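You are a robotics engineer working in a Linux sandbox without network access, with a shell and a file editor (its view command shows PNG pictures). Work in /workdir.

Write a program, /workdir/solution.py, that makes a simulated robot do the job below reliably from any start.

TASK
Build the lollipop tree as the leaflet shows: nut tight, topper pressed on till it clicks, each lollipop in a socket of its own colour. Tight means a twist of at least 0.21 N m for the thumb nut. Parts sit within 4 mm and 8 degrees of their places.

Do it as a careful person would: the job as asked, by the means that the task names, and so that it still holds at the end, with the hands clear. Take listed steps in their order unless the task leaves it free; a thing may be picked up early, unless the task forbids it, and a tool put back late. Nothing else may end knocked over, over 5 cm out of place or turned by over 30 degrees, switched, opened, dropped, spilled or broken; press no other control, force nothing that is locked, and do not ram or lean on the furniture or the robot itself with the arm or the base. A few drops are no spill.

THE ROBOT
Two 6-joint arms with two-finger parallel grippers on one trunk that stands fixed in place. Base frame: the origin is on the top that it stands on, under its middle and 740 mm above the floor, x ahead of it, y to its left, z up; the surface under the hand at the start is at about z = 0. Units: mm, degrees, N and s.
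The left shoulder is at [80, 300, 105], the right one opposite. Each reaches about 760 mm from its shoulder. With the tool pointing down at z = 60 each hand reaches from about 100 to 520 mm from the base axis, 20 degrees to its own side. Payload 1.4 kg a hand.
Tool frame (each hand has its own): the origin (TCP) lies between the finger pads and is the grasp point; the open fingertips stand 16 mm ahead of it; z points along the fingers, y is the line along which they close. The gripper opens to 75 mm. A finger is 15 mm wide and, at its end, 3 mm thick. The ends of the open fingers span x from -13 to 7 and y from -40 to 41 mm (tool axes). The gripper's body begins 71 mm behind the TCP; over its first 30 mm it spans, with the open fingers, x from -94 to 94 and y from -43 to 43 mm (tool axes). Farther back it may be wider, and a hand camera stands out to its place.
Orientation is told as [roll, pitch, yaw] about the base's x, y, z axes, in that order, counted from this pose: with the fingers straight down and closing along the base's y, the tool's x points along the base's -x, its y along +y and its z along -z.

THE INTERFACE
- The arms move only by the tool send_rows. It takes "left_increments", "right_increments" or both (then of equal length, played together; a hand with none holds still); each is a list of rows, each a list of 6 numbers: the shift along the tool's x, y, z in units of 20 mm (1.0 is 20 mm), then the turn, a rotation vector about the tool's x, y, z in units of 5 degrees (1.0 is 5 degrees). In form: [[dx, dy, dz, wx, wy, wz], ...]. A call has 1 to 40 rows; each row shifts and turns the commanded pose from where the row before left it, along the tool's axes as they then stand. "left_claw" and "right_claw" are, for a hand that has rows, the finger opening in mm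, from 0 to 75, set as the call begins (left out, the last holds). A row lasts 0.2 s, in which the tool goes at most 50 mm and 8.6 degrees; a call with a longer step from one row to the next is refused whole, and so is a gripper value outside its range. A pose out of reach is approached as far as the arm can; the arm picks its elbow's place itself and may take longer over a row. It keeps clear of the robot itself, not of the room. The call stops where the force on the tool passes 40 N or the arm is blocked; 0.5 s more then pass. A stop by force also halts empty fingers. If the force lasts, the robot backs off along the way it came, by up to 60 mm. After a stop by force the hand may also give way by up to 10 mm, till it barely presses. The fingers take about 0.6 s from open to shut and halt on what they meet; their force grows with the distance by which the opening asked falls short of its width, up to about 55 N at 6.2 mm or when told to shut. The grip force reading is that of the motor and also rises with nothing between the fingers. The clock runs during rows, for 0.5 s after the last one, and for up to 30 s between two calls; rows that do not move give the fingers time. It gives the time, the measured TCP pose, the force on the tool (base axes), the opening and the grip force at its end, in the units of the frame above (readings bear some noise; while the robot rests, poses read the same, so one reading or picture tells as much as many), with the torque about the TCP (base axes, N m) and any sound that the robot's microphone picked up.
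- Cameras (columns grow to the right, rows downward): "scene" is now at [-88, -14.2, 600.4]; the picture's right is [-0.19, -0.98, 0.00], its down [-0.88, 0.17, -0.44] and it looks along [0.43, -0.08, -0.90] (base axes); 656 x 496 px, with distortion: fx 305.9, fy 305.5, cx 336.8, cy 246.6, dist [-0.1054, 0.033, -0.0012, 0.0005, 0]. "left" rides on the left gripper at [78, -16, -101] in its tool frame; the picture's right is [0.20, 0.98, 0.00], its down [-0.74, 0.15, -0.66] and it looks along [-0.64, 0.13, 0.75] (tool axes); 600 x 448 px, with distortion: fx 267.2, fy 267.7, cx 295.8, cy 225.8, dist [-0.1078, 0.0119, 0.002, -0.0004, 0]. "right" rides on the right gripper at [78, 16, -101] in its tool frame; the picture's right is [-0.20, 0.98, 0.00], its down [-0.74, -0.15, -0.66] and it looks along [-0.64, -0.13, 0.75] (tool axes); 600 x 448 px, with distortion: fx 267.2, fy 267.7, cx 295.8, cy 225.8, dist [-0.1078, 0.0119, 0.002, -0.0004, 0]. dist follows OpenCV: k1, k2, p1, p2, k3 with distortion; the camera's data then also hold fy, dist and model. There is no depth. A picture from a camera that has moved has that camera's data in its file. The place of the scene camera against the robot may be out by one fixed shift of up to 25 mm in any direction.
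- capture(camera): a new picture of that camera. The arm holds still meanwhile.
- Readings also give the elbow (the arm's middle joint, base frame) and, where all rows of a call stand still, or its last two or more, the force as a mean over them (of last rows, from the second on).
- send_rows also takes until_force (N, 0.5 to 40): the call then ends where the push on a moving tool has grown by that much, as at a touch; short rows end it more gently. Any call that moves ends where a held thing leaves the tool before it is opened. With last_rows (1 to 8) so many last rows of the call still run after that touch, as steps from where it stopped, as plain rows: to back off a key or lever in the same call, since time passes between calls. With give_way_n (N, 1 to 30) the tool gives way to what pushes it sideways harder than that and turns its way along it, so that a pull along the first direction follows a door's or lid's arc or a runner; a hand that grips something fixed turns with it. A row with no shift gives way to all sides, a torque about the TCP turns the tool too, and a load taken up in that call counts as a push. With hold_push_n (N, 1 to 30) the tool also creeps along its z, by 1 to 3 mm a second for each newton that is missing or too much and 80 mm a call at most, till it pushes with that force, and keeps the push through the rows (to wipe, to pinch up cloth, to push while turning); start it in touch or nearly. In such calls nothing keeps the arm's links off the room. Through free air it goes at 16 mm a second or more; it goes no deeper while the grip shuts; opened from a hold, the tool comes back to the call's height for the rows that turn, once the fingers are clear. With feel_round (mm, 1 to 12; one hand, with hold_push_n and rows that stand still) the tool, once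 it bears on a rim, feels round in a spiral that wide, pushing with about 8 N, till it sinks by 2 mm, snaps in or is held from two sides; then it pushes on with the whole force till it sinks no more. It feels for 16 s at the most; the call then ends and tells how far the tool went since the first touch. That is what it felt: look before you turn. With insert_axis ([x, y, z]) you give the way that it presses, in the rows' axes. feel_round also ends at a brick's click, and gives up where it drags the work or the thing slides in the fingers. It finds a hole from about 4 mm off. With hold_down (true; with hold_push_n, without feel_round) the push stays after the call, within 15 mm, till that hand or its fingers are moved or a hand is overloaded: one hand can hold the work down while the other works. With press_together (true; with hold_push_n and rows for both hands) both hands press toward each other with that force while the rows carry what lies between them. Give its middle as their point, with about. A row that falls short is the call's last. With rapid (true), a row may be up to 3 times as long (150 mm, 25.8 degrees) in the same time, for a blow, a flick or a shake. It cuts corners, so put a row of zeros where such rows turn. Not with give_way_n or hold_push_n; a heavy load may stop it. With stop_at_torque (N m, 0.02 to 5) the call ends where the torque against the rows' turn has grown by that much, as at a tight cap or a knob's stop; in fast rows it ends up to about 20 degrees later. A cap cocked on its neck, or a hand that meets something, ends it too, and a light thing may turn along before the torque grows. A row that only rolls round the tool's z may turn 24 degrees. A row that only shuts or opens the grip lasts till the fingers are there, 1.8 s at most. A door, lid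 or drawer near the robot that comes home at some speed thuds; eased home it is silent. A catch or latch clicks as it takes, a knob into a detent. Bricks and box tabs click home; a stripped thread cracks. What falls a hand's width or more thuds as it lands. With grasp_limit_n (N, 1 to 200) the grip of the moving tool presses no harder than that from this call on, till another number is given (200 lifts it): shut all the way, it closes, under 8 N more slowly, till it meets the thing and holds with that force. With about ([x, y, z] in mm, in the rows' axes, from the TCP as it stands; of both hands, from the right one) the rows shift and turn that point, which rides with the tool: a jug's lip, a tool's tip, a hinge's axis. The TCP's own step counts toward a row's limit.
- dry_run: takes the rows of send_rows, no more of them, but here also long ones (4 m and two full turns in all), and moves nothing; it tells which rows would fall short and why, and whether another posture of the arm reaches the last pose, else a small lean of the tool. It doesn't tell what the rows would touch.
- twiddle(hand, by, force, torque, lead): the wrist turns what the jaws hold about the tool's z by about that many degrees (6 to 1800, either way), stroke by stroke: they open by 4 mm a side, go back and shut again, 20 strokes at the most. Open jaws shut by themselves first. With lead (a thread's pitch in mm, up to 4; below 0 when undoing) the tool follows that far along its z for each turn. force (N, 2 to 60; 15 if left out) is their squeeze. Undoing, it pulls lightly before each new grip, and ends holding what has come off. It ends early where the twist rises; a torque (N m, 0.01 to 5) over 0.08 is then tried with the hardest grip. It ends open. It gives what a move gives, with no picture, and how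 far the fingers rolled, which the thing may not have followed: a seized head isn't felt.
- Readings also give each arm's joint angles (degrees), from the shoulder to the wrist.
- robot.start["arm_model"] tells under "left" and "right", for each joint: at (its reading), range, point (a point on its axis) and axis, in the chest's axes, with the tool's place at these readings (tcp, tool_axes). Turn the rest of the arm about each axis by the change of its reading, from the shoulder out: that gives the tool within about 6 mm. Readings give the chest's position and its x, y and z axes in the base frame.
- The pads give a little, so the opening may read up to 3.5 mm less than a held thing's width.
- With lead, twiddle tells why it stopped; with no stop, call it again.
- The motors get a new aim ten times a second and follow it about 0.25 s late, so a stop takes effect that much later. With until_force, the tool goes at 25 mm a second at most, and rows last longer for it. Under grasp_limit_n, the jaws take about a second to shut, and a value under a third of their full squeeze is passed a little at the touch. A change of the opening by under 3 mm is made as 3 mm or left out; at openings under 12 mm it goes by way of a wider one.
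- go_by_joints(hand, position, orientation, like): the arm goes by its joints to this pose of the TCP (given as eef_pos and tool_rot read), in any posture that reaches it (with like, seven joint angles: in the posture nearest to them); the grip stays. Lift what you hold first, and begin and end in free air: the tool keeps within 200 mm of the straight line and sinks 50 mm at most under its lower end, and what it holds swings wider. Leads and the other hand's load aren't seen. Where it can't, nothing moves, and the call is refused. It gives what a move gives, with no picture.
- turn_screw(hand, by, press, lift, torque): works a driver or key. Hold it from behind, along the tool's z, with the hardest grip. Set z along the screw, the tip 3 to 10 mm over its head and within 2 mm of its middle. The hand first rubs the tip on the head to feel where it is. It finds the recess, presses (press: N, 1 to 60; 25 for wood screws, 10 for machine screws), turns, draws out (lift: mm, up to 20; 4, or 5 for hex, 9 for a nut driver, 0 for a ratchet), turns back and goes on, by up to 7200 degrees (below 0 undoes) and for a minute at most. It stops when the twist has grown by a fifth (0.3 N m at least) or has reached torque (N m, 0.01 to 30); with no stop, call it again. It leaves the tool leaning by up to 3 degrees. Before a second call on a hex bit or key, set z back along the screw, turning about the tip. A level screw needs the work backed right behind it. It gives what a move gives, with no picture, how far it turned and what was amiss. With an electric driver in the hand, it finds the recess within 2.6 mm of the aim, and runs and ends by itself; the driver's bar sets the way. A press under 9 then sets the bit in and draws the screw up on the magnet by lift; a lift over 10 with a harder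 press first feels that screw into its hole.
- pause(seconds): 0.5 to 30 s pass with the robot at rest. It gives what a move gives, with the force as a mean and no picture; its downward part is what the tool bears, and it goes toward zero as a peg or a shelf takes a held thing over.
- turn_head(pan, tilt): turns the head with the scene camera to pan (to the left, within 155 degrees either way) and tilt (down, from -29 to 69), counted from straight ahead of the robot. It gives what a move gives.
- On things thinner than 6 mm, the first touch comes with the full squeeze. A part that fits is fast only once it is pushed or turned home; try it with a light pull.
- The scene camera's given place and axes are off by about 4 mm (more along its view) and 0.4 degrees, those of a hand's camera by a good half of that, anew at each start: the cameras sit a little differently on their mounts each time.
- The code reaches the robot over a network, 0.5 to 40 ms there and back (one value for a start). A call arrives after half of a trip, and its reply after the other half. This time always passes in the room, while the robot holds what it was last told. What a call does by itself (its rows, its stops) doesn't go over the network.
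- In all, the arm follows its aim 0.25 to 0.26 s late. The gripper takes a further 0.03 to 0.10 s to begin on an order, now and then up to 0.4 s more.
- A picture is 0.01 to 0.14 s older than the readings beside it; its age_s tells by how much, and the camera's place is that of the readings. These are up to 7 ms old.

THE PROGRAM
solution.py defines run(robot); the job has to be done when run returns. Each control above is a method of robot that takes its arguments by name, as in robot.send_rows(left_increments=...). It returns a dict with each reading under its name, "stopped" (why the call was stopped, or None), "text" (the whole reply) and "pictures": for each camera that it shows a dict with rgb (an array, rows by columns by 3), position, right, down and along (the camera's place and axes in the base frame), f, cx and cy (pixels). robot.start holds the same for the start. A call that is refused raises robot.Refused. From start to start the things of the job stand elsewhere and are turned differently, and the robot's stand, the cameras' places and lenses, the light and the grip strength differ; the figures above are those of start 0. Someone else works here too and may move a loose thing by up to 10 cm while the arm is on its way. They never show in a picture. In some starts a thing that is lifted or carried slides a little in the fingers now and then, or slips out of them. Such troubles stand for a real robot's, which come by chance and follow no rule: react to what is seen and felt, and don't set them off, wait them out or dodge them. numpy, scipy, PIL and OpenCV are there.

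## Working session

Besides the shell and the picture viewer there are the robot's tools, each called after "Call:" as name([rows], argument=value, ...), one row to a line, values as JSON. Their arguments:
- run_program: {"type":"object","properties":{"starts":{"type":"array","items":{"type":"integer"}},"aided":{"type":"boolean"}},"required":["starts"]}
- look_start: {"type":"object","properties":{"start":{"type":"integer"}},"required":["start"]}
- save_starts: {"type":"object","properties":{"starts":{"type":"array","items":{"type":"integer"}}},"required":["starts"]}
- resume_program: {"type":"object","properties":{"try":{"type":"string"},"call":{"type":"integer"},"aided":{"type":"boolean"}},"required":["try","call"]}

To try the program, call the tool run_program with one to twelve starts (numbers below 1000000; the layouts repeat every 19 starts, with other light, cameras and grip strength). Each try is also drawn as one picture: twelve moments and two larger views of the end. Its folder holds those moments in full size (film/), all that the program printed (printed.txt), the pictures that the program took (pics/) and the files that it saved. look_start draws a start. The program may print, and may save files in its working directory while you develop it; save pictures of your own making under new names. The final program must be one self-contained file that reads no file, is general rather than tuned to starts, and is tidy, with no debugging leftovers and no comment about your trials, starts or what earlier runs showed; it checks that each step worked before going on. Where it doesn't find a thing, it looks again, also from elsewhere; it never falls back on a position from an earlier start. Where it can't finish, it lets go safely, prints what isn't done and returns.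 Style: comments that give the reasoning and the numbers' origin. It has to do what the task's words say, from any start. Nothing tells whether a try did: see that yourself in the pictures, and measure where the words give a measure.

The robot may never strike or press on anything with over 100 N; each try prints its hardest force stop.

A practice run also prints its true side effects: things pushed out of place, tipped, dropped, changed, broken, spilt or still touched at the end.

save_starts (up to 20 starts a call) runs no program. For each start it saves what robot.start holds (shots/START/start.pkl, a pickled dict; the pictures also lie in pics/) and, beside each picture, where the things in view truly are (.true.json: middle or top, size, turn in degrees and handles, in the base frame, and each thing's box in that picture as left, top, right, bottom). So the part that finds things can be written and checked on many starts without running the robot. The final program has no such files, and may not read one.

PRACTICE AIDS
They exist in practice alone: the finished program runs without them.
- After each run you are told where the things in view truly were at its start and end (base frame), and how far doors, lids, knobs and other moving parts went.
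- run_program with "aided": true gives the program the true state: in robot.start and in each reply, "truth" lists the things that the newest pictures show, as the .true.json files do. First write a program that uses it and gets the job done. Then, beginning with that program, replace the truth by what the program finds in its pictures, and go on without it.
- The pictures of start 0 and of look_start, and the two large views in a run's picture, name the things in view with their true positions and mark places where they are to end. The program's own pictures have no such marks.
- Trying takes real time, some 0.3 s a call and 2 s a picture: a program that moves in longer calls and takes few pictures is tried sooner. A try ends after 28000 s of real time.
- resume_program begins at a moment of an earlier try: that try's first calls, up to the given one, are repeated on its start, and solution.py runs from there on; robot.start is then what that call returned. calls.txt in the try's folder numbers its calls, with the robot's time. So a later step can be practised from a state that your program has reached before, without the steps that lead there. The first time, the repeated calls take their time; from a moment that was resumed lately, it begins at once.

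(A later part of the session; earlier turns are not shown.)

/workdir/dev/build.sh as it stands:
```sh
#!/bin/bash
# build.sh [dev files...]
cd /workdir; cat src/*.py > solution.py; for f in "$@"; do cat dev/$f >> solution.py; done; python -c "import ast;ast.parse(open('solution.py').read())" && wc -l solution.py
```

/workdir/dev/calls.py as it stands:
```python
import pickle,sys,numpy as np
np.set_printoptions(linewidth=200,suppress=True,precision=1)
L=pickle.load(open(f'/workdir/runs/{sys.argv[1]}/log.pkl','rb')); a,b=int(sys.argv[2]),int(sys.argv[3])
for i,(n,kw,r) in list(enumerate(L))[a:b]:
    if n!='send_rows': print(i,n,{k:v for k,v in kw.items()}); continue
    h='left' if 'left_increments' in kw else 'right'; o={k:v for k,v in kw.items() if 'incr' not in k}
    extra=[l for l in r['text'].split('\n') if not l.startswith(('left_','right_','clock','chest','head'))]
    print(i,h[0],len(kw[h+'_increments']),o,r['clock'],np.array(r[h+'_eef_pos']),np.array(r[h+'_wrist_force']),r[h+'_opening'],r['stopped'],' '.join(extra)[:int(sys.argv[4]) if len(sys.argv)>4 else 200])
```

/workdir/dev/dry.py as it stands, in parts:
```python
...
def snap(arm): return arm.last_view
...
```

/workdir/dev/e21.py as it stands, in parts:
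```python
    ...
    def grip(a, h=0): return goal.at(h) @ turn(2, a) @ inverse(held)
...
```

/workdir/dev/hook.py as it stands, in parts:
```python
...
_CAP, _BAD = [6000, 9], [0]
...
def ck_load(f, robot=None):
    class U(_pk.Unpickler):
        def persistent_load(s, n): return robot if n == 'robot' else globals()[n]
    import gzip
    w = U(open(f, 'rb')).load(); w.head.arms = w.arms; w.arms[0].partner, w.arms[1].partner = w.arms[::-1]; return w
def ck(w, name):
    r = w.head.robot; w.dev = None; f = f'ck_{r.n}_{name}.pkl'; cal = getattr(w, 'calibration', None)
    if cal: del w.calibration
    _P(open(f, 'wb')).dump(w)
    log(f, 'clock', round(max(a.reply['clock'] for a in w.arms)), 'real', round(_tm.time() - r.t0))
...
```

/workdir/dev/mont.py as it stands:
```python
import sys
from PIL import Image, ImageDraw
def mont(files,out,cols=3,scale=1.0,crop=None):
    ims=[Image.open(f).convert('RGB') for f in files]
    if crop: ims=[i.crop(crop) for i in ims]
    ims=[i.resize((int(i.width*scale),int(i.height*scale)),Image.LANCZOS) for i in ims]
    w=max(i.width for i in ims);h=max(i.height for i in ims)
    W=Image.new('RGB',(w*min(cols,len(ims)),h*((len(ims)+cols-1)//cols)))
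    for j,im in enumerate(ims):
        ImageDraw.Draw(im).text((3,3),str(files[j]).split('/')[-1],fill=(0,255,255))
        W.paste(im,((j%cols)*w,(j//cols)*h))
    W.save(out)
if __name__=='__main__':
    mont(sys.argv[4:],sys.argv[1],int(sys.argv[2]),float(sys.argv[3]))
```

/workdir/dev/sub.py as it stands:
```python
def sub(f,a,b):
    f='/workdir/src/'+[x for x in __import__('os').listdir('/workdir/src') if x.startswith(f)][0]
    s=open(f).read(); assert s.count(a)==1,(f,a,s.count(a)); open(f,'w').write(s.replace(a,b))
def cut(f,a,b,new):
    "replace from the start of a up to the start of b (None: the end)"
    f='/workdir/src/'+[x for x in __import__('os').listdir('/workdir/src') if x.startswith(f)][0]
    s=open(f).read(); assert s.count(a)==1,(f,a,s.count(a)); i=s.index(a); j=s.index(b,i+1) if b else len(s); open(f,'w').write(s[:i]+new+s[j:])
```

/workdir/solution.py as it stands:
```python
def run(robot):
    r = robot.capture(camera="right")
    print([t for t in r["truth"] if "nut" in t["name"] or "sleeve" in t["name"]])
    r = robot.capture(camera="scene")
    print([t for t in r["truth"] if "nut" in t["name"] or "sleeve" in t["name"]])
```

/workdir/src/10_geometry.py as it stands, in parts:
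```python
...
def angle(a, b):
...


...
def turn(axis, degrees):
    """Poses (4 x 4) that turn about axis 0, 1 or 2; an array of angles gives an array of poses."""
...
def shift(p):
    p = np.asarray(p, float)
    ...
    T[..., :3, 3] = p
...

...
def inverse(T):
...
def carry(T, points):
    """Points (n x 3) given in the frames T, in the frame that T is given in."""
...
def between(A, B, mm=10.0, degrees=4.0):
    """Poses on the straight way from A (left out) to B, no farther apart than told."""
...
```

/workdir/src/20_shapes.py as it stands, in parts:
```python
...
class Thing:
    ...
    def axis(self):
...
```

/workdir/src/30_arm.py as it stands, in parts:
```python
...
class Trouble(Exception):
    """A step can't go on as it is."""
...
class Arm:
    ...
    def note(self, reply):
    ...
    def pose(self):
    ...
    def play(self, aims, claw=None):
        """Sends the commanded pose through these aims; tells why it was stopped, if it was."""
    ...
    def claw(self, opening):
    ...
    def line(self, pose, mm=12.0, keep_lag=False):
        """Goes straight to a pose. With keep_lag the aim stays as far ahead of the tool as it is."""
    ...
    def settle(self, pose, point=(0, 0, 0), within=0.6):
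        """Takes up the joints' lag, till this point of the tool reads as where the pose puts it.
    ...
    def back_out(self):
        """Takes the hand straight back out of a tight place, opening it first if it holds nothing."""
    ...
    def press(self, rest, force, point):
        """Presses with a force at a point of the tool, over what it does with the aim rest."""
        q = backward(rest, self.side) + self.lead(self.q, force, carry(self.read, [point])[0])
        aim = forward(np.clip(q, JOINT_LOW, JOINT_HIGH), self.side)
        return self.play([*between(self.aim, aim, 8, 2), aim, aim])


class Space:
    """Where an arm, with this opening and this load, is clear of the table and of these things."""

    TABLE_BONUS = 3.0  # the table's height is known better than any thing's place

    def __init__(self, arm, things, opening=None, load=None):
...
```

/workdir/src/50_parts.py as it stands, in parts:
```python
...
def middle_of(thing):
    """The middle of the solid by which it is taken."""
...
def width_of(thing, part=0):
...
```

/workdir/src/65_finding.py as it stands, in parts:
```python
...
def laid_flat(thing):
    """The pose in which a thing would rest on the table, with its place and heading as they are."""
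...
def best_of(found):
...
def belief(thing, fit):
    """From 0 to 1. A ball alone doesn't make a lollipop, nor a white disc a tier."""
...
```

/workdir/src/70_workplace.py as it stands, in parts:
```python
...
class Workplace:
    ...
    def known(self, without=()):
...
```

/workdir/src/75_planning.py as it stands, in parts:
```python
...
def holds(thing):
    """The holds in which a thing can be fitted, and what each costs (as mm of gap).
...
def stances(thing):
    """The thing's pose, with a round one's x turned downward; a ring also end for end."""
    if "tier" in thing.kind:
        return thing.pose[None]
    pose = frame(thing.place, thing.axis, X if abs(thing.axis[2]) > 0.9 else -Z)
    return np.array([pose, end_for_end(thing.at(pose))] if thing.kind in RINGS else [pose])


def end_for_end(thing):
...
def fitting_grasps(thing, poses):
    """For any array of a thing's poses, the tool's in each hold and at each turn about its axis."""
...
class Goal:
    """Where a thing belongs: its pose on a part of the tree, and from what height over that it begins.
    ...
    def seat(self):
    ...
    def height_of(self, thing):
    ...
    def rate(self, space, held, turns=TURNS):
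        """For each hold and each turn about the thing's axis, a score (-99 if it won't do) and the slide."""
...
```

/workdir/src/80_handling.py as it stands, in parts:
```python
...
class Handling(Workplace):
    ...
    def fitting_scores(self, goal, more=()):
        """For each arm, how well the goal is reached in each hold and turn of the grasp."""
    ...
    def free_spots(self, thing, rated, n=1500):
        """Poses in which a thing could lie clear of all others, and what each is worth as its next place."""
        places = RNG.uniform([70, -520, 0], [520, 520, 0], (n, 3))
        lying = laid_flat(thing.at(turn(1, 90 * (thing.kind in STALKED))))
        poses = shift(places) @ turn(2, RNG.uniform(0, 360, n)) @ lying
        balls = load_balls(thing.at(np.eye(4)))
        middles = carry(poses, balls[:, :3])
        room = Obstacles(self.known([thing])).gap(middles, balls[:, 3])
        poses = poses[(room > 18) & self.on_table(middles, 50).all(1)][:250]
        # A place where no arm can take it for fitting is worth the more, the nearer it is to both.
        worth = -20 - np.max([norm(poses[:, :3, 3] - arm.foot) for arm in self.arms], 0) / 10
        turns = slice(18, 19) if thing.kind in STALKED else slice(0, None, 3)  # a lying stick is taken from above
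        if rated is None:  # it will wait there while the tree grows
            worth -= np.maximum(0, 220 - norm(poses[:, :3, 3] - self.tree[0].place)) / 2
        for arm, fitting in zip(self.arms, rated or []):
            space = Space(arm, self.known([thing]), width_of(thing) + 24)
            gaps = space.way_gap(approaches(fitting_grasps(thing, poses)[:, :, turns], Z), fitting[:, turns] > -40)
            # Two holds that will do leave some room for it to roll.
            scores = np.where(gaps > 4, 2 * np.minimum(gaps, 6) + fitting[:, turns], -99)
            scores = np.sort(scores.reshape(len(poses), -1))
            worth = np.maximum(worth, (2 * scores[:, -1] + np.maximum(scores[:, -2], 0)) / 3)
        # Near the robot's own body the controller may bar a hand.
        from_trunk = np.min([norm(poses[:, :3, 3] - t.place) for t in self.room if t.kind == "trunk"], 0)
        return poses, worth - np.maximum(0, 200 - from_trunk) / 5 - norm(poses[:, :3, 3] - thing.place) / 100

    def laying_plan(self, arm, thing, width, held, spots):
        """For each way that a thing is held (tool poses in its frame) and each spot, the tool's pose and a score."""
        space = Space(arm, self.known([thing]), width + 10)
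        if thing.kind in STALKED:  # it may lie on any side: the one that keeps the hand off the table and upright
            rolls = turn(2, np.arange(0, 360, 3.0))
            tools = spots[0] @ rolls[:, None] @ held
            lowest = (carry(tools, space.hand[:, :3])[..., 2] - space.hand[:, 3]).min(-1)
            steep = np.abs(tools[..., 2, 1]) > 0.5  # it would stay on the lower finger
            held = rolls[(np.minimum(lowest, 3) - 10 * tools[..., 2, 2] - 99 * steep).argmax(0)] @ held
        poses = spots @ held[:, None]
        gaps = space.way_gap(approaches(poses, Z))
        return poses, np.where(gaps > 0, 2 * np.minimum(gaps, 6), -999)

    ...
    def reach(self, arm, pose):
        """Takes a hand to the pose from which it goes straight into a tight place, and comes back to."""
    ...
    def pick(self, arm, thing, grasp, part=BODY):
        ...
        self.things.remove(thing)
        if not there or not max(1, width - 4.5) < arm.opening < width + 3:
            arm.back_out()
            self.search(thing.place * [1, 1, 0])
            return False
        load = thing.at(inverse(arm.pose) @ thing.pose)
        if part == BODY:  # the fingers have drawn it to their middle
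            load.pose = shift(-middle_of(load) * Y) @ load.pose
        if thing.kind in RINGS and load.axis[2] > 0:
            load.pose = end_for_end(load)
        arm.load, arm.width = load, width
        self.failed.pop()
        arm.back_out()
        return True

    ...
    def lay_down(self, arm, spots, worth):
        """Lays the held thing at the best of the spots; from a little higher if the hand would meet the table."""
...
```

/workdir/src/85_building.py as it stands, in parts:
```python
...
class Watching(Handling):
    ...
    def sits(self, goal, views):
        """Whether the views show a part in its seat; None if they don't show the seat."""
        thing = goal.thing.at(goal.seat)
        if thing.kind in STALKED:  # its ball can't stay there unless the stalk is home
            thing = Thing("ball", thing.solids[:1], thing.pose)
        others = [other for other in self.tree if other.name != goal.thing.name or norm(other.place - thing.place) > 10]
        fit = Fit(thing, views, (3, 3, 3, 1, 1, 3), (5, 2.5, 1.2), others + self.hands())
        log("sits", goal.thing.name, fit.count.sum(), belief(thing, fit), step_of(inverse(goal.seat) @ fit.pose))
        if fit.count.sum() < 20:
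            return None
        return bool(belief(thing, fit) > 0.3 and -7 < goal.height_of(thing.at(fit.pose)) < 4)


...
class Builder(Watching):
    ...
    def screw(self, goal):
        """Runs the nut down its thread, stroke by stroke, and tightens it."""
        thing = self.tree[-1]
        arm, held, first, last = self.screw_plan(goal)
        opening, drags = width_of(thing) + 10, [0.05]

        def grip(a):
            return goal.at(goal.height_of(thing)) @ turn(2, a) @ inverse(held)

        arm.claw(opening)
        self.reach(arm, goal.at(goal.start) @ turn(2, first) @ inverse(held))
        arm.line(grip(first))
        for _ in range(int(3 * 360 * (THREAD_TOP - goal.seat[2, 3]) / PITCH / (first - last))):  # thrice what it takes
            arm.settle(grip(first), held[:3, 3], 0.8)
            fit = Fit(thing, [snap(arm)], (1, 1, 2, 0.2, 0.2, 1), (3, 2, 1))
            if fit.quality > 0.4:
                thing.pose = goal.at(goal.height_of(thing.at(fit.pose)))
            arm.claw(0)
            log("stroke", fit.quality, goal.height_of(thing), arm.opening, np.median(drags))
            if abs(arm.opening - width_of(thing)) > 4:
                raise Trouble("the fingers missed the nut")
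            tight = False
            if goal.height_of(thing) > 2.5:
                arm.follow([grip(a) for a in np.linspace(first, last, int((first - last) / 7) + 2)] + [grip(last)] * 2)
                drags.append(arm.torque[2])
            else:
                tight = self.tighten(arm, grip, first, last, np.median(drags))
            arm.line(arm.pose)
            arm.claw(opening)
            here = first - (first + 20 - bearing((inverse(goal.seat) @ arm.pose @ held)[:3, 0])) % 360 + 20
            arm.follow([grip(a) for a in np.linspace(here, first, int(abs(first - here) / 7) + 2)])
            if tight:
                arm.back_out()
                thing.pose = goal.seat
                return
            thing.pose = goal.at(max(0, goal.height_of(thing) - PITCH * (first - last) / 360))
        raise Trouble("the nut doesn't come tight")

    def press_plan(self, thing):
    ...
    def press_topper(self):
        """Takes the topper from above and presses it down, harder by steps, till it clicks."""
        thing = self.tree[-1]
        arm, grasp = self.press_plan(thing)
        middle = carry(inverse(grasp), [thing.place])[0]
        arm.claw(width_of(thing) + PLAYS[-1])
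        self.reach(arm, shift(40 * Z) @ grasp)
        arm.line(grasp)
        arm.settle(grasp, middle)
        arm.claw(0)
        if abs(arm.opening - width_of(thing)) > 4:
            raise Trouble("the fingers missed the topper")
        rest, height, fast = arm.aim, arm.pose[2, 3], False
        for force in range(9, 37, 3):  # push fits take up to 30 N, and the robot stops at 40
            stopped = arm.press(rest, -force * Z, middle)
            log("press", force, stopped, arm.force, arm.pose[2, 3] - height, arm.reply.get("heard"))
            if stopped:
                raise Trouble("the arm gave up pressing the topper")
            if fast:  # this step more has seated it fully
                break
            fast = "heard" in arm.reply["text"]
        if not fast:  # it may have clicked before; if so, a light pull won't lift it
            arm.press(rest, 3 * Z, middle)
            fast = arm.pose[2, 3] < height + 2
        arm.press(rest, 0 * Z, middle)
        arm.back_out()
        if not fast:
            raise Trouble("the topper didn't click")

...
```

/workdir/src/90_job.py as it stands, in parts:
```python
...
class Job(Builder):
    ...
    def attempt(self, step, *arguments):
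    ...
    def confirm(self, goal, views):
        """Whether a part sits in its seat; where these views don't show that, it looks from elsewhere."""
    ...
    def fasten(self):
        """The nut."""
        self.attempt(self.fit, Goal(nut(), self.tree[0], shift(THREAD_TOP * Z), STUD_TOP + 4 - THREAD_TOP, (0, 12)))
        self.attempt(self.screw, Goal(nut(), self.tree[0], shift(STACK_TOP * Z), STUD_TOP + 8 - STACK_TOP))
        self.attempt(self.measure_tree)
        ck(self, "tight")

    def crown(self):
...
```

```bash
cd /workdir && cat > /tmp/ed.py <<'E'
exec(open('/workdir/dev/sub.py').read())
# stances: only a sleeve is the same either way up
sub('75','''"""The thing's pose, with a round one's x turned downward; a ring also end for end."""''','''"""The thing's pose, with a round one's x turned downward; a sleeve also end for end."""''')
sub('75','''end_for_end(thing.at(pose))] if thing.kind in RINGS else [pose])''','''end_for_end(thing.at(pose))] if "sleeve" in thing.kind else [pose])''')
sub('80','''        if thing.kind in RINGS and load.axis[2] > 0:
            load.pose = end_for_end(load)''','''        if "sleeve" in thing.kind and load.axis[2] > 0:
            load.pose = end_for_end(load)''')
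sub('80','''        lying = laid_flat(thing.at(turn(1, 90 * (thing.kind in STALKED))))
''','''        on_side = thing.kind in STALKED or (thing.kind == "nut" and thing.axis[2] < -0.7)  # halfway to right way up
        lying = laid_flat(thing.at(turn(1, 90 * on_side)))
''')
sub('80','''        if thing.kind in STALKED:  # it may lie on any side: the one that keeps the hand off the table and upright''',
'''        if spots[0, 2, 2] < 0.7:  # it may lie on any side: the one that keeps the hand off the table and upright''')
sub('85','''        return bool(belief(thing, fit) > 0.3 and -7 < goal.height_of(thing.at(fit.pose)) < 4)''',
'''        lowest = -7 - (THREAD_TOP - STACK_TOP) * (thing.kind == "nut")  # it may slide past its thread
        return bool(belief(thing, fit) > 0.3 and lowest < goal.height_of(thing.at(fit.pose)) < 4)''')
sub('85','''"""Runs the nut down its thread, stroke by stroke, and tightens it."""''','''"""Runs the nut down its thread, stroke by stroke, and tightens it; tells whether it came tight."""''')
sub('85','''        for _ in range(int(3 * 360 * (THREAD_TOP - goal.seat[2, 3]) / PITCH / (first - last))):  # thrice what it takes
            arm.settle(grip(first), held[:3, 3], 0.8)
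            fit = Fit(thing, [snap(arm)], (1, 1, 2, 0.2, 0.2, 1), (3, 2, 1))
            if fit.quality > 0.4:
                thing.pose = goal.at(goal.height_of(thing.at(fit.pose)))
            arm.claw(0)
''','''        tight = False
        for _ in range(int(2 * 360 * (THREAD_TOP - STACK_TOP) / PITCH / (first - last))):  # twice what it takes
            arm.settle(grip(first), held[:3, 3], 0.8)
            view, before = snap(arm), goal.height_of(thing)
            for guess in thing.pose, goal.seat:  # if its thread hasn't taken, it has slid down to the hub
                fit = Fit(thing.at(guess), [view], (1, 1, 2, 0.2, 0.2, 1), (3, 2, 1))
                log("  nutfit", fit.quality, goal.height_of(thing.at(fit.pose)))
                if fit.quality > 0.4:
                    thing.pose = goal.at(goal.height_of(thing.at(fit.pose)))
                    break
            if abs(goal.height_of(thing) - before) > 3:
                arm.settle(grip(first), held[:3, 3], 0.8)
            arm.claw(0)
''')
sub('85','''            tight = False
            if goal.height_of(thing) > 2.5:''','''            if goal.height_of(thing) > 2.5:''')
sub('85','''            if tight:
                arm.back_out()
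                thing.pose = goal.seat
                return
            thing.pose = goal.at(max(0, goal.height_of(thing) - PITCH * (first - last) / 360))
        raise Trouble("the nut doesn't come tight")
''','''            thing.pose = goal.at(0 if tight else max(0, goal.height_of(thing) - PITCH * (first - last) / 360))
            if tight:
                break
        arm.back_out()
        return tight

    def turning_plan(self, goal, spots, worth):
        """The arm and the grasp that take the nut off the stud, slanting enough to stand it on one of the spots."""
        thing, held, plans = self.tree[-1], holds(goal.thing)[0], []
        grasps, flipped = fitting_grasps(thing, thing.pose), thing.at(end_for_end(thing))
        for arm in self.arms:
            scores = goal.rate(Space(arm, self.known([thing]), width_of(thing) + 10), held)[0]
            grasp = grasps[np.arange(len(held)), scores.argmax(1)]
            laying = self.laying_plan(arm, thing, width_of(thing), inverse(flipped.pose) @ grasp, spots)[1]
            total = 2 * scores.max(1) + (laying + worth).max(1)
            log("turning", arm.name, scores.max(1), (laying + worth).max(1))
            plans.append((total.max(), arm, grasp[total.argmax()]))
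        score, *plan = best_of(plans)
        if score < -150:
            raise Trouble("no hand can turn the nut over")
        return plan

    def turn_over(self, goal):
        """Takes off a nut that only spins, and stands it on its rim, to be taken anew with its other face up.

        Its faces look alike, but its thread takes one way only, and a fall may have turned it over.
        """
        thing = self.tree[-1]
        if thing.kind != "nut":
            return
        flipped = thing.at(end_for_end(thing))
        spots, worth = self.free_spots(flipped, self.fitting_scores(goal))
        arm, grasp = self.turning_plan(goal, spots, worth)
        middle = carry(inverse(grasp), [middle_of(thing)])[0]
        arm.claw(width_of(thing) + 10)
        self.reach(arm, shift((goal.start + 8) * Z) @ grasp)
        arm.line(grasp)
        arm.settle(grasp, middle)
        arm.claw(0)
        if abs(arm.opening - width_of(thing)) > 4:
            raise Trouble("the fingers missed the nut")
        load = flipped.at(inverse(arm.pose) @ flipped.pose)
        if arm.lifts(arm.aim, middle, arm.pose[2, 3]):
            arm.load, arm.width = load, width_of(self.tree.pop())
            arm.back_out()
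            self.lay_down(arm, spots, worth)
        arm.back_out()
''')
sub('85','''        if not fast:  # it may have clicked before; if so, a light pull won't lift it
            arm.press(rest, 3 * Z, middle)
            fast = arm.pose[2, 3] < height + 2
''','''        fast = fast or not arm.lifts(rest, middle, height)  # it may have clicked before
''')
sub('30','''        return self.play([*between(self.aim, aim, 8, 2), aim, aim])
''','''        return self.play([*between(self.aim, aim, 8, 2), aim, aim])

    def lifts(self, rest, point, height):
        """Whether a light pull takes the hand over this height: then what it grips isn't fast."""
        self.press(rest, 3 * Z, point)
        log("pull", self.pose[2, 3] - height, self.force)
        return self.pose[2, 3] > height + 2
''')
sub('90','''        self.attempt(self.fit, Goal(nut(), self.tree[0], shift(THREAD_TOP * Z), STUD_TOP + 4 - THREAD_TOP, (0, 12)))
        self.attempt(self.screw, Goal(nut(), self.tree[0], shift(STACK_TOP * Z), STUD_TOP + 8 - STACK_TOP))
        self.attempt(self.measure_tree)
        ck(self, "tight")
''','''        loose = Goal(nut(), self.tree[0], shift(THREAD_TOP * Z), STUD_TOP + 4 - THREAD_TOP, (0, 12))
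        home = Goal(nut(), self.tree[0], shift(STACK_TOP * Z), STUD_TOP + 8 - STACK_TOP)
        for _ in range(self.TRIES):
            if self.tree[-1].kind != "nut":
                self.attempt(self.fit, loose)
            if self.attempt(self.screw, home):
                break
            print("The nut only spins.")
            self.attempt(self.turn_over, home)
        else:
            raise Trouble("the nut doesn't come tight")
        self.attempt(self.measure_tree)
        ck(self, "tight")
''')
E
python /tmp/ed.py && cat > /tmp/n2.py <<'E'
exec(open('/workdir/dev/lib.py').read()); exec(open('/workdir/dev/hook.py').read())
def log(*a): print('   ',*a)
np.set_printoptions(precision=0)
for f in sorted(glob.glob('/workdir/runs/061_*/ck_*_nut.pkl'))[::2]+['/workdir/runs/071_start49/ck_213_nut.pkl']:
    w=ck_load(f); w.plays=PLAYS
    goal = Goal(nut(), w.tree[0], shift(STACK_TOP * Z), STUD_TOP + 8 - STACK_TOP); thing=w.tree[-1]; thing.pose=goal.seat
    t0=time.time()
    flipped = thing.at(end_for_end(thing))
    rated=w.fitting_scores(goal)
    spots, worth = w.free_spots(flipped, rated)
    print(f.split('/')[3], len(spots), np.sort(worth)[::-1][:60:6], [r.max(1) for r in rated])
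    arm,grasp=w.turning_plan(goal,spots,worth); print(arm.name, angle(grasp[:3,2],-Z), time.time()-t0)
E
python /tmp/n2.py
```

```text
061_start133 250 [14. 10.  9.  9.  8.  8.  7.  6.  2. -0.] [array([  11.,   11., -100., -100.,  -19.,    7.,    8.,    4.,    5., -108., -108.]), array([11., 11., 12., 11., 11., 11., 10.,  4.,  5.,  3., -9.])]
    turning left [ 16.  16. -99. -99.  16.  15.  11.  16.  16. -99. -99.] [-985. -985. -985. -985. -985. -985.    4.   19. -985.   21.   21.]
    turning right [16. 16. 16. 16. 16. 16. 15. 16. 16. 14. 13.] [-985. -985. -985. -985. -985. -985.   11.   12. -985.   20.   21.]
left 52.000000000000014 2.8549609184265137
061_start26 250 [14. 10. 10.  9.  6.  5.  1. -0. -1. -6.] [array([11., 11., 12., 11., 10., 11., 10.,  4.,  5.,  4., -9.]), array([  11., -101., -100., -100., -101., -101.,   -3.,    4.,    5., -108., -108.])]
    turning left [16. 16. 16. 16. 16. 16. 15. 16. 16. 14. 13.] [-985. -985. -985. -985. -985. -985.  -62.   25. -985.   13.   20.]
    turning right [ 16. -99. -99. -99. -99. -99.  11.  16.  16. -99. -99.] [-985. -985. -985. -985. -985. -985.    6.   17. -985.   17.   18.]
left 52.000000000000014 2.48586106300354
061_start30 250 [14. 13. 10. 10.  9.  9.  8.  5.  3. -0.] [array([-102., -101., -100., -100., -101., -101., -102.,    4.,    5., -108., -108.]), array([11., 11., 12., 11., 11., 11., 10.,  4.,  5.,  4., -9.])]
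    turning left [-99. -99. -99. -99. -99. -99. -99.  16.  16. -99. -99.] [-985. -985. -985. -985. -985. -985.   17.   22. -985.   26.   26.]
    turning right [16. 16. 16. 16. 16. 16. 15. 16. 16. 14. 13.] [-985. -985. -985. -985. -985. -985.   11.   26. -985.   20.   21.]
right 52.000000000000014 2.4429221153259277
061_start35 250 [ 14.   9.   9.   8.   8.   6.   1.  -1.  -5. -11.] [array([  11.,   11., -100., -100.,  -19.,   -1.,    5.,    4.,    5., -108., -108.]), array([11., 11., 12., 12., 11., 11., 10.,  4.,  5.,  3., -9.])]
    turning left [ 16.  16. -99. -99.  16.  15.  11.  16.  16. -99. -99.] [-985. -985. -985. -985. -985. -985.   12.   21. -985.   21.   21.]
    turning right [16. 16. 16. 16. 16. 15. 15. 16. 16. 14. 13.] [-985. -985. -985. -985. -985. -985.   11.   18. -985.   21.   21.]
left 52.00000000000001 2.8236806392669678
061_start42 250 [15. 14. 10. 10.  9.  9.  9.  8.  6.  2.] [array([-102., -101., -100., -100., -101., -101., -102.,    4.,    5., -108., -108.]), array([11., 11., 12., 12., 11., 11., 10.,  4.,  5.,  4., -9.])]
    turning left [-99. -99. -99. -99. -99. -99. -99.  16.  16. -99. -99.] [-984. -984. -984. -984. -984. -984.   17.   22. -984.   26.   26.]
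    turning right [16. 16. 16. 16. 16. 16. 15. 16. 16. 14. 13.] [-984. -984. -984. -984. -984. -984.   -3.   21. -984.   21.   24.]
left 52.00000000000002 2.7651116847991943
061_start56 250 [15. 14. 12. 10.  9.  9.  9.  6.  5.  2.] [array([11., 11., 12., 12., 11., 11., 10.,  4.,  5.,  4., -9.]), array([  11., -101., -100., -100., -101.,  -19.,   -3.,    4.,    5., -108., -108.])]
    turning left [16. 16. 16. 16. 16. 16. 15. 16. 16. 14. 13.] [-984. -984. -984. -984. -984. -984.    5.   26. -984.    7.   26.]
    turning right [ 16. -99. -99. -99. -99.  15.  11.  16.  16. -99. -99.] [-984. -984. -984. -984. -984. -984.    7.   17. -984.   22.   23.]
left 52.000000000000014 2.706401824951172
071_start49 250 [14. 13. 10.  9.  9.  9.  7.  6.  1. -0.] [array([-102., -101., -100., -100., -101., -101., -102.,    4.,    5., -108., -108.]), array([11., 11., 12., 12., 11., 11., 10.,  4.,  5.,  4., -9.])]
    turning left [-99. -99. -99. -99. -99. -99. -99.  16.  16. -99. -99.] [-985. -985. -985. -985. -985. -985.   17.   22. -985.   26.   26.]
    turning right [16. 16. 16. 16. 16. 16. 15. 16. 16. 14. 13.] [-985. -985. -985. -985. -985. -985.  -57.   21. -985.   20.   21.]
left 52.000000000000014 2.698059558868408
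```

```bash
cd /workdir && cat > dev/e22.py <<'E'
def experiment(robot, w):
    for a in w.arms:
        a.note(robot.start); a.aim = a.read; a.way_back = None; a.load = None
    loose = Goal(nut(), w.tree[0], shift(THREAD_TOP * Z), STUD_TOP + 4 - THREAD_TOP, (0, 12))
    print(w.confirm(loose, [snap(w.arms[1])]), w.confirm(loose, []))
    _CAP[1] = 3
    w.fasten()
E
dev/build.sh hook.py e22.py
```

```text
2996 solution.py
```

Call:
resume_program(try="069_start49", call=216)

```text
start 49: the program ran to its end; ended at 2412 s after 990 calls; force stops 0; side effects: none; picture: runs/074_start49/film.png
truly, at the start (base frame, mm): short sleeve middle [390.0, -58.0, 11.0], turned 7.0 degrees; long sleeve middle [481.0, -52.0, 23.0], turned 132.0 degrees; large tier middle [258.0, 0.0, 15.0], turned 1.0 degrees; small tier middle [297.0, -347.0, 15.0], turned -87.0 degrees; red lollipop middle [514.0, 291.0, 9.0], turned 0.0 degrees; yellow lollipop middle [297.0, -656.0, 9.0], turned -85.0 degrees; red lollipop middle [345.0, -439.0, 9.0], turned 95.0 degrees; yellow lollipop middle [453.0, 68.0, 9.0], turned -86.0 degrees; red lollipop middle [492.0, -260.0, 13.0], turned -51.0 degrees; red lollipop middle [412.0, 148.0, 9.0], turned 24.0 degrees; yellow lollipop middle [220.0, 129.0, 9.0], turned -40.0 degrees; green lollipop middle [170.0, -153.0, 9.0], turned 179.0 degrees; purple lollipop middle [175.0, 200.0, 23.0], turned 129.0 degrees; orange lollipop middle [486.0, -612.0, 9.0], turned -147.0 degrees; green lollipop middle [602.0, 106.0, 9.0], turned -90.0 degrees; purple lollipop middle [166.0, -510.0, 9.0], turned -143.0 degrees
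truly, at the end (base frame, mm): long sleeve middle [353.0, -96.0, 83.0], turned -179.0 degrees; large tier middle [353.0, -96.0, 59.0], turned 90.0 degrees; small tier middle [353.0, -96.0, 120.0], turned 90.0 degrees; red lollipop middle [514.0, 291.0, 9.0], turned 0.0 degrees; yellow lollipop middle [297.0, -656.0, 9.0], turned -85.0 degrees; red lollipop middle [345.0, -439.0, 9.0], turned 95.0 degrees; yellow lollipop middle [453.0, 68.0, 9.0], turned -86.0 degrees; red lollipop middle [492.0, -259.0, 11.0], turned -50.0 degrees; red lollipop middle [412.0, 148.0, 9.0], turned 24.0 degrees; yellow lollipop middle [220.0, 129.0, 9.0], turned -40.0 degrees; green lollipop middle [170.0, -153.0, 9.0], turned 179.0 degrees; purple lollipop middle [175.0, 200.0, 23.0], turned 129.0 degrees; orange lollipop middle [486.0, -612.0, 9.0], turned -147.0 degrees; green lollipop middle [602.0, 106.0, 9.0], turned -90.0 degrees; purple lollipop middle [166.0, -510.0, 9.0], turned -143.0 degrees; orange lollipop middle [539.0, -457.0, 9.0], turned -28.0 degrees
True True
The nut only spins.
Trying again: the nut slipped out of the fingers.
Trying again: the nut couldn't be found or taken.
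Trying again: the nut couldn't be found or taken.
Trying again: the nut couldn't be found or taken.
dev cap
```

```bash
cd /workdir; d=$(ls -d runs/07* | tail -1); echo $d; grep -v "  twist" $d/log.txt | cut -c1-170; grep "  twist" $d/log.txt | tail -12
```

```text
runs/074_start49
214 sits nut 61 0.52 [-2.9 -1.  -1.6 -0.  -0.1 -0. ]
225 sits nut 202 0.71 [-0.4 -0.7 -7.9 -0.2  0.6 -1. ]
225 screw 16 right 150.0
232   nutfit 0.24 5.65
232   nutfit 0.88 -0.21
235 stroke 0.88 -0.21 31.5 0.05
255   nutfit 0.86 -0.27
256 stroke 0.86 -0.27 31.5 0.05
275   nutfit 0.85 -0.16
276 stroke 0.85 -0.16 29.5 0.05
296   nutfit 0.83 -0.4
297 stroke 0.83 -0.4 31.4 0.05
316   nutfit 0.8 -0.38
317 stroke 0.8 -0.38 31.4 0.05
337   nutfit 0.85 -0.03
338 stroke 0.85 -0.03 29.5 0.05
358   nutfit 0.82 -0.41
359 stroke 0.82 -0.41 31.6 0.05
379   nutfit 0.88 -0.06
380 stroke 0.88 -0.06 31.5 0.05
400   nutfit 0.85 -0.15
401 stroke 0.85 -0.15 29.5 0.05
420   nutfit 0.88 -0.2
421 stroke 0.88 -0.2 31.5 0.05
440   nutfit 0.85 -0.53
441 stroke 0.85 -0.53 31.4 0.05
461   nutfit 0.85 -0.12
462 stroke 0.85 -0.12 29.5 0.05
484   nutfit 0.79 -0.25
485 stroke 0.79 -0.25 31.6 0.05
504   nutfit 0.81 -0.45
505 stroke 0.81 -0.45 31.1 0.05
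527   nutfit 0.77 -0.43
528 stroke 0.77 -0.43 29.8 0.05
550   nutfit 0.84 -0.47
551 stroke 0.84 -0.47 31.8 0.05
572   nutfit 0.81 -0.21
573 stroke 0.81 -0.21 31.4 0.05
593   nutfit 0.8 -0.29
594 stroke 0.8 -0.29 29.8 0.05
615   nutfit 0.86 -0.36
616 stroke 0.86 -0.36 31.6 0.05
635   nutfit 0.86 -0.34
636 stroke 0.86 -0.34 31.4 0.05
656   nutfit 0.77 -0.17
657 stroke 0.77 -0.17 29.7 0.05
677   nutfit 0.85 -0.06
678 stroke 0.85 -0.06 31.6 0.05
699   nutfit 0.88 -0.02
700 stroke 0.88 -0.02 31.5 0.05
718   nutfit 0.8 -0.41
719 stroke 0.8 -0.41 29.7 0.05
739   nutfit 0.79 0.02
740 stroke 0.79 0.02 31.5 0.05
762   nutfit 0.79 -0.19
763 stroke 0.79 -0.19 31.2 0.05
785   nutfit 0.86 -0.26
786 stroke 0.86 -0.26 29.7 0.05
805   nutfit 0.79 -0.25
806 stroke 0.79 -0.25 31.6 0.05
824 turning left [-99.  -99.  -99.  -99.  -99.  -99.  -99.   15.5  15.7 -99.  -99. ] [-984.5 -984.5 -984.5 -984.5 -984.5 -984.5   17.5   21.9 -984.5   26.1   26.1]
824 turning right [16.  16.3 16.4 16.3 16.3 15.5 14.5 15.5 15.7 13.6 12.6] [-984.5 -984.5 -984.5 -984.5 -984.5 -984.5   10.8   21.4 -984.5   20.6   21.4]
834 pull 18.34 [ 0.9 -2.2 -0.4]
835 TROUBLE the nut slipped out of the fingers [('turn_over', 2705), ('back_out', 595), ('line', 557), ('play', 521)]
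846 tree 0.01 [ 79.7 -39.8  -0.3  -0.2  -0.2   1. ]
846 tier 0.82 [-0.   0.  -0.3 -0.1 -0.2 -0. ]
846 tier 0.72 [-0.2  0.4 -0.1  0.2 -0.4 -0.5]
958 TROUBLE the nut couldn't be found or taken [('fit', 2815), ('slip_on', 2542), ('fetch', 2362)]
969 tree 0.61 [-0.2  0.1 -0.6  0.4 -0.2  0.4]
969 tier 0.62 [-0.  -0.  -0.6  0.3 -0.2 -0. ]
969 tier 0.59 [ 0.1 -0.3 -0.7 -0.3  0.  -0.2]
1081 TROUBLE the nut couldn't be found or taken [('fit', 2815), ('slip_on', 2542), ('fetch', 2362)]
1090 tree 0.68 [-0.   0.1  0.1 -0.1  0.6 -0.1]
1090 tier 0.66 [ 0.   0.   0.1 -0.1  0.4 -0. ]
1090 tier 0.66 [-0.  -0.2  0.3  0.   0.3  0. ]
1203 TROUBLE the nut couldn't be found or taken [('fit', 2815), ('slip_on', 2542), ('fetch', 2362)]
809   twist -18.0 -0.03 31.6
810   twist -30.0 -0.01 31.6
811   twist -42.0 -0.04 31.6
812   twist -54.0 -0.02 31.6
813   twist -66.0 -0.05 31.6
814   twist -78.0 -0.04 31.6
815   twist -90.0 -0.04 31.6
816   twist -102.0 -0.03 31.6
817   twist -114.0 -0.02 31.6
818   twist -126.0 -0.06 31.6
819   twist -138.0 -0.06 31.6
820   twist -140.0 -0.03 31.6
```

```bash
cd /workdir && python dev/calls.py 074_start49 608 636 260; python - <<'E'
import sys; sys.path.insert(0,'dev')
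import pickle,glob,os
from mont import mont
L=pickle.load(open('runs/074_start49/log.pkl','rb')); files=sorted([f for f in glob.glob('runs/074_start49/pics/*.png') if not os.path.basename(f).startswith('000')],key=lambda f:int(os.path.basename(f).split('_')[0]))
caps=[i for i,(n,kw,r) in enumerate(L) if n=='capture']
print(len(caps),len(files))
files=files[-len(caps):]
sel=[f for i,f in zip(caps,files) if i>615][:9]; print(sel)
mont(sel,'/tmp/m.png',3,0.9)
E
```

```text
608 r 2 {} 1542.9 [ 303.5 -169.3  139.2] [1.7 1.9 1.2] 31.6 None right joints allow a turn about the tool's z of: [30.0, -210.0]
609 r 2 {'right_claw': 41.8} 1544.0 [ 303.5 -168.5  139. ] [ 0.2  0.3 -0.4] 41.7 None right joints allow a turn about the tool's z of: [30.0, -210.0]
610 r 24 {} 1549.4 [ 317.3 -173.2  141.4] [0.3 0.3 0.9] 41.7 None right joints allow a turn about the tool's z of: [220.0, -20.0]
611 r 5 {} 1550.9 [ 318.4 -175.4  179.1] [ 0.2  0.1 -0.3] 41.7 None right joints allow a turn about the tool's z of: [220.0, -20.0]
612 l 2 {'left_claw': 41.8} 1554.7 [315.7 301.3 407.4] [-0.2  0.8 -0.2] 42.0 None left joints allow a turn about the tool's z of: [120.0, -120.0]
613 r 19 {} 1559.0 [ 318.8 -300.7  404.5] [-0.7  0.5  0. ] 41.7 None right joints allow a turn about the tool's z of: [120.0, -120.0]
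614 l 19 {} 1563.4 [ 303.2 -172.7  200.5] [ 1.8 -3.8  2.5] 42.0 None left joints allow a turn about the tool's z of: [120.0, -120.0]
615 l 5 {} 1564.9 [ 301.5 -174.5  157.3] [-0.5  0.3 -0.3] 42.0 None left joints allow a turn about the tool's z of: [120.0, -120.0]
616 l 3 {} 1566.0 [ 298.2 -175.5  150.8] [-0.4  0.5 -0.2] 42.0 None left joints allow a turn about the tool's z of: [120.0, -120.0]
617 l 2 {} 1566.9 [ 298.  -175.6  151. ] [0.1 0.  0.9] 42.0 None left joints allow a turn about the tool's z of: [120.0, -120.0]
618 l 2 {} 1567.8 [ 298.7 -175.7  151.5] [-1.1  1.6 -0.2] 42.0 None left joints allow a turn about the tool's z of: [120.0, -120.0]
619 l 2 {} 1568.8 [ 299.7 -175.1  152. ] [-3.   3.1 -1.8] 42.0 None left joints allow a turn about the tool's z of: [120.0, -120.0]
620 l 2 {'left_claw': 0.0} 1569.9 [ 298.4 -175.3  152.2] [-0.2  0.5  0.1] 30.8 None left joints allow a turn about the tool's z of: [120.0, -120.0]
621 l 6 {} 1571.6 [ 303.4 -182.9  171.3] [ 0.9 -2.2 -0.4] 7.1 stopped in row 6 (left hand): the held thing left the tool; the commanded pose is now the measured one left joints allow a turn about the tool's z of: [120.0, -120.0] stopped in row 6 (left hand): the held thing left the tool; the commanded pose is now the measured one
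622 l 5 {} 1573.1 [ 304.9 -179.9  172.2] [ 1.8 -2.2 -2.7] 7.1 None left joints allow a turn about the tool's z of: [120.0, -120.0]
623 l 33 {} 1575.5 [410.9 -39.5 284.7] [-1.4  1.5 -1.7] 0.0 stopped in row 8 (left hand): the held thing left the tool; the commanded pose is now the measured one left joints allow a turn about the tool's z of: [70.0, -160.0] stopped in row 8 (left hand): the held thing left the tool; the commanded pose is now the measured one
624 l 11 {} 1578.2 [ 337.4 -143.7  217. ] [0.4 1.  0. ] 0.0 None left joints allow a turn about the tool's z of: [30.0, -200.0]
625 capture {'camera': 'left'}
626 l 21 {} 1583.0 [316.7 299.8 405.4] [-0.2 -0.9 -0.9] 0.0 None left joints allow a turn about the tool's z of: [120.0, -120.0]
627 r 13 {} 1586.3 [ 316.5 -259.9  208.3] [ 0.5  0.3 -0.5] 41.7 None right joints allow a turn about the tool's z of: [180.0, -70.0]
628 capture {'camera': 'right'}
629 r 17 {} 1590.3 [ 411.2 -155.9  204.8] [0.8 0.5 0.2] 41.7 None right joints allow a turn about the tool's z of: [240.0, 0.0]
630 capture {'camera': 'right'}
631 r 21 {} 1595.1 [ 318.1 -299.3  405.5] [ 0.2 -0.6 -0.8] 41.7 None right joints allow a turn about the tool's z of: [120.0, -120.0]
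632 turn_head {'pan': -28.78748380479706, 'tilt': 55}
633 capture {'camera': 'scene'}
634 r 14 {} 1600.1 [ 315.8 -171.7  208.9] [ 0.9 -0.3  0.3] 41.7 None right joints allow a turn about the tool's z of: [70.0, -180.0]
635 capture {'camera': 'right'}
204 204
['runs/074_start49/pics/902_left.png', 'runs/074_start49/pics/905_right.png', 'runs/074_start49/pics/907_right.png', 'runs/074_start49/pics/910_scene.png', 'runs/074_start49/pics/912_right.png', 'runs/074_start49/pics/914_right.png', 'runs/074_start49/pics/916_right.png', 'runs/074_start49/pics/919_left.png', 'runs/074_start49/pics/921_left.png']
```

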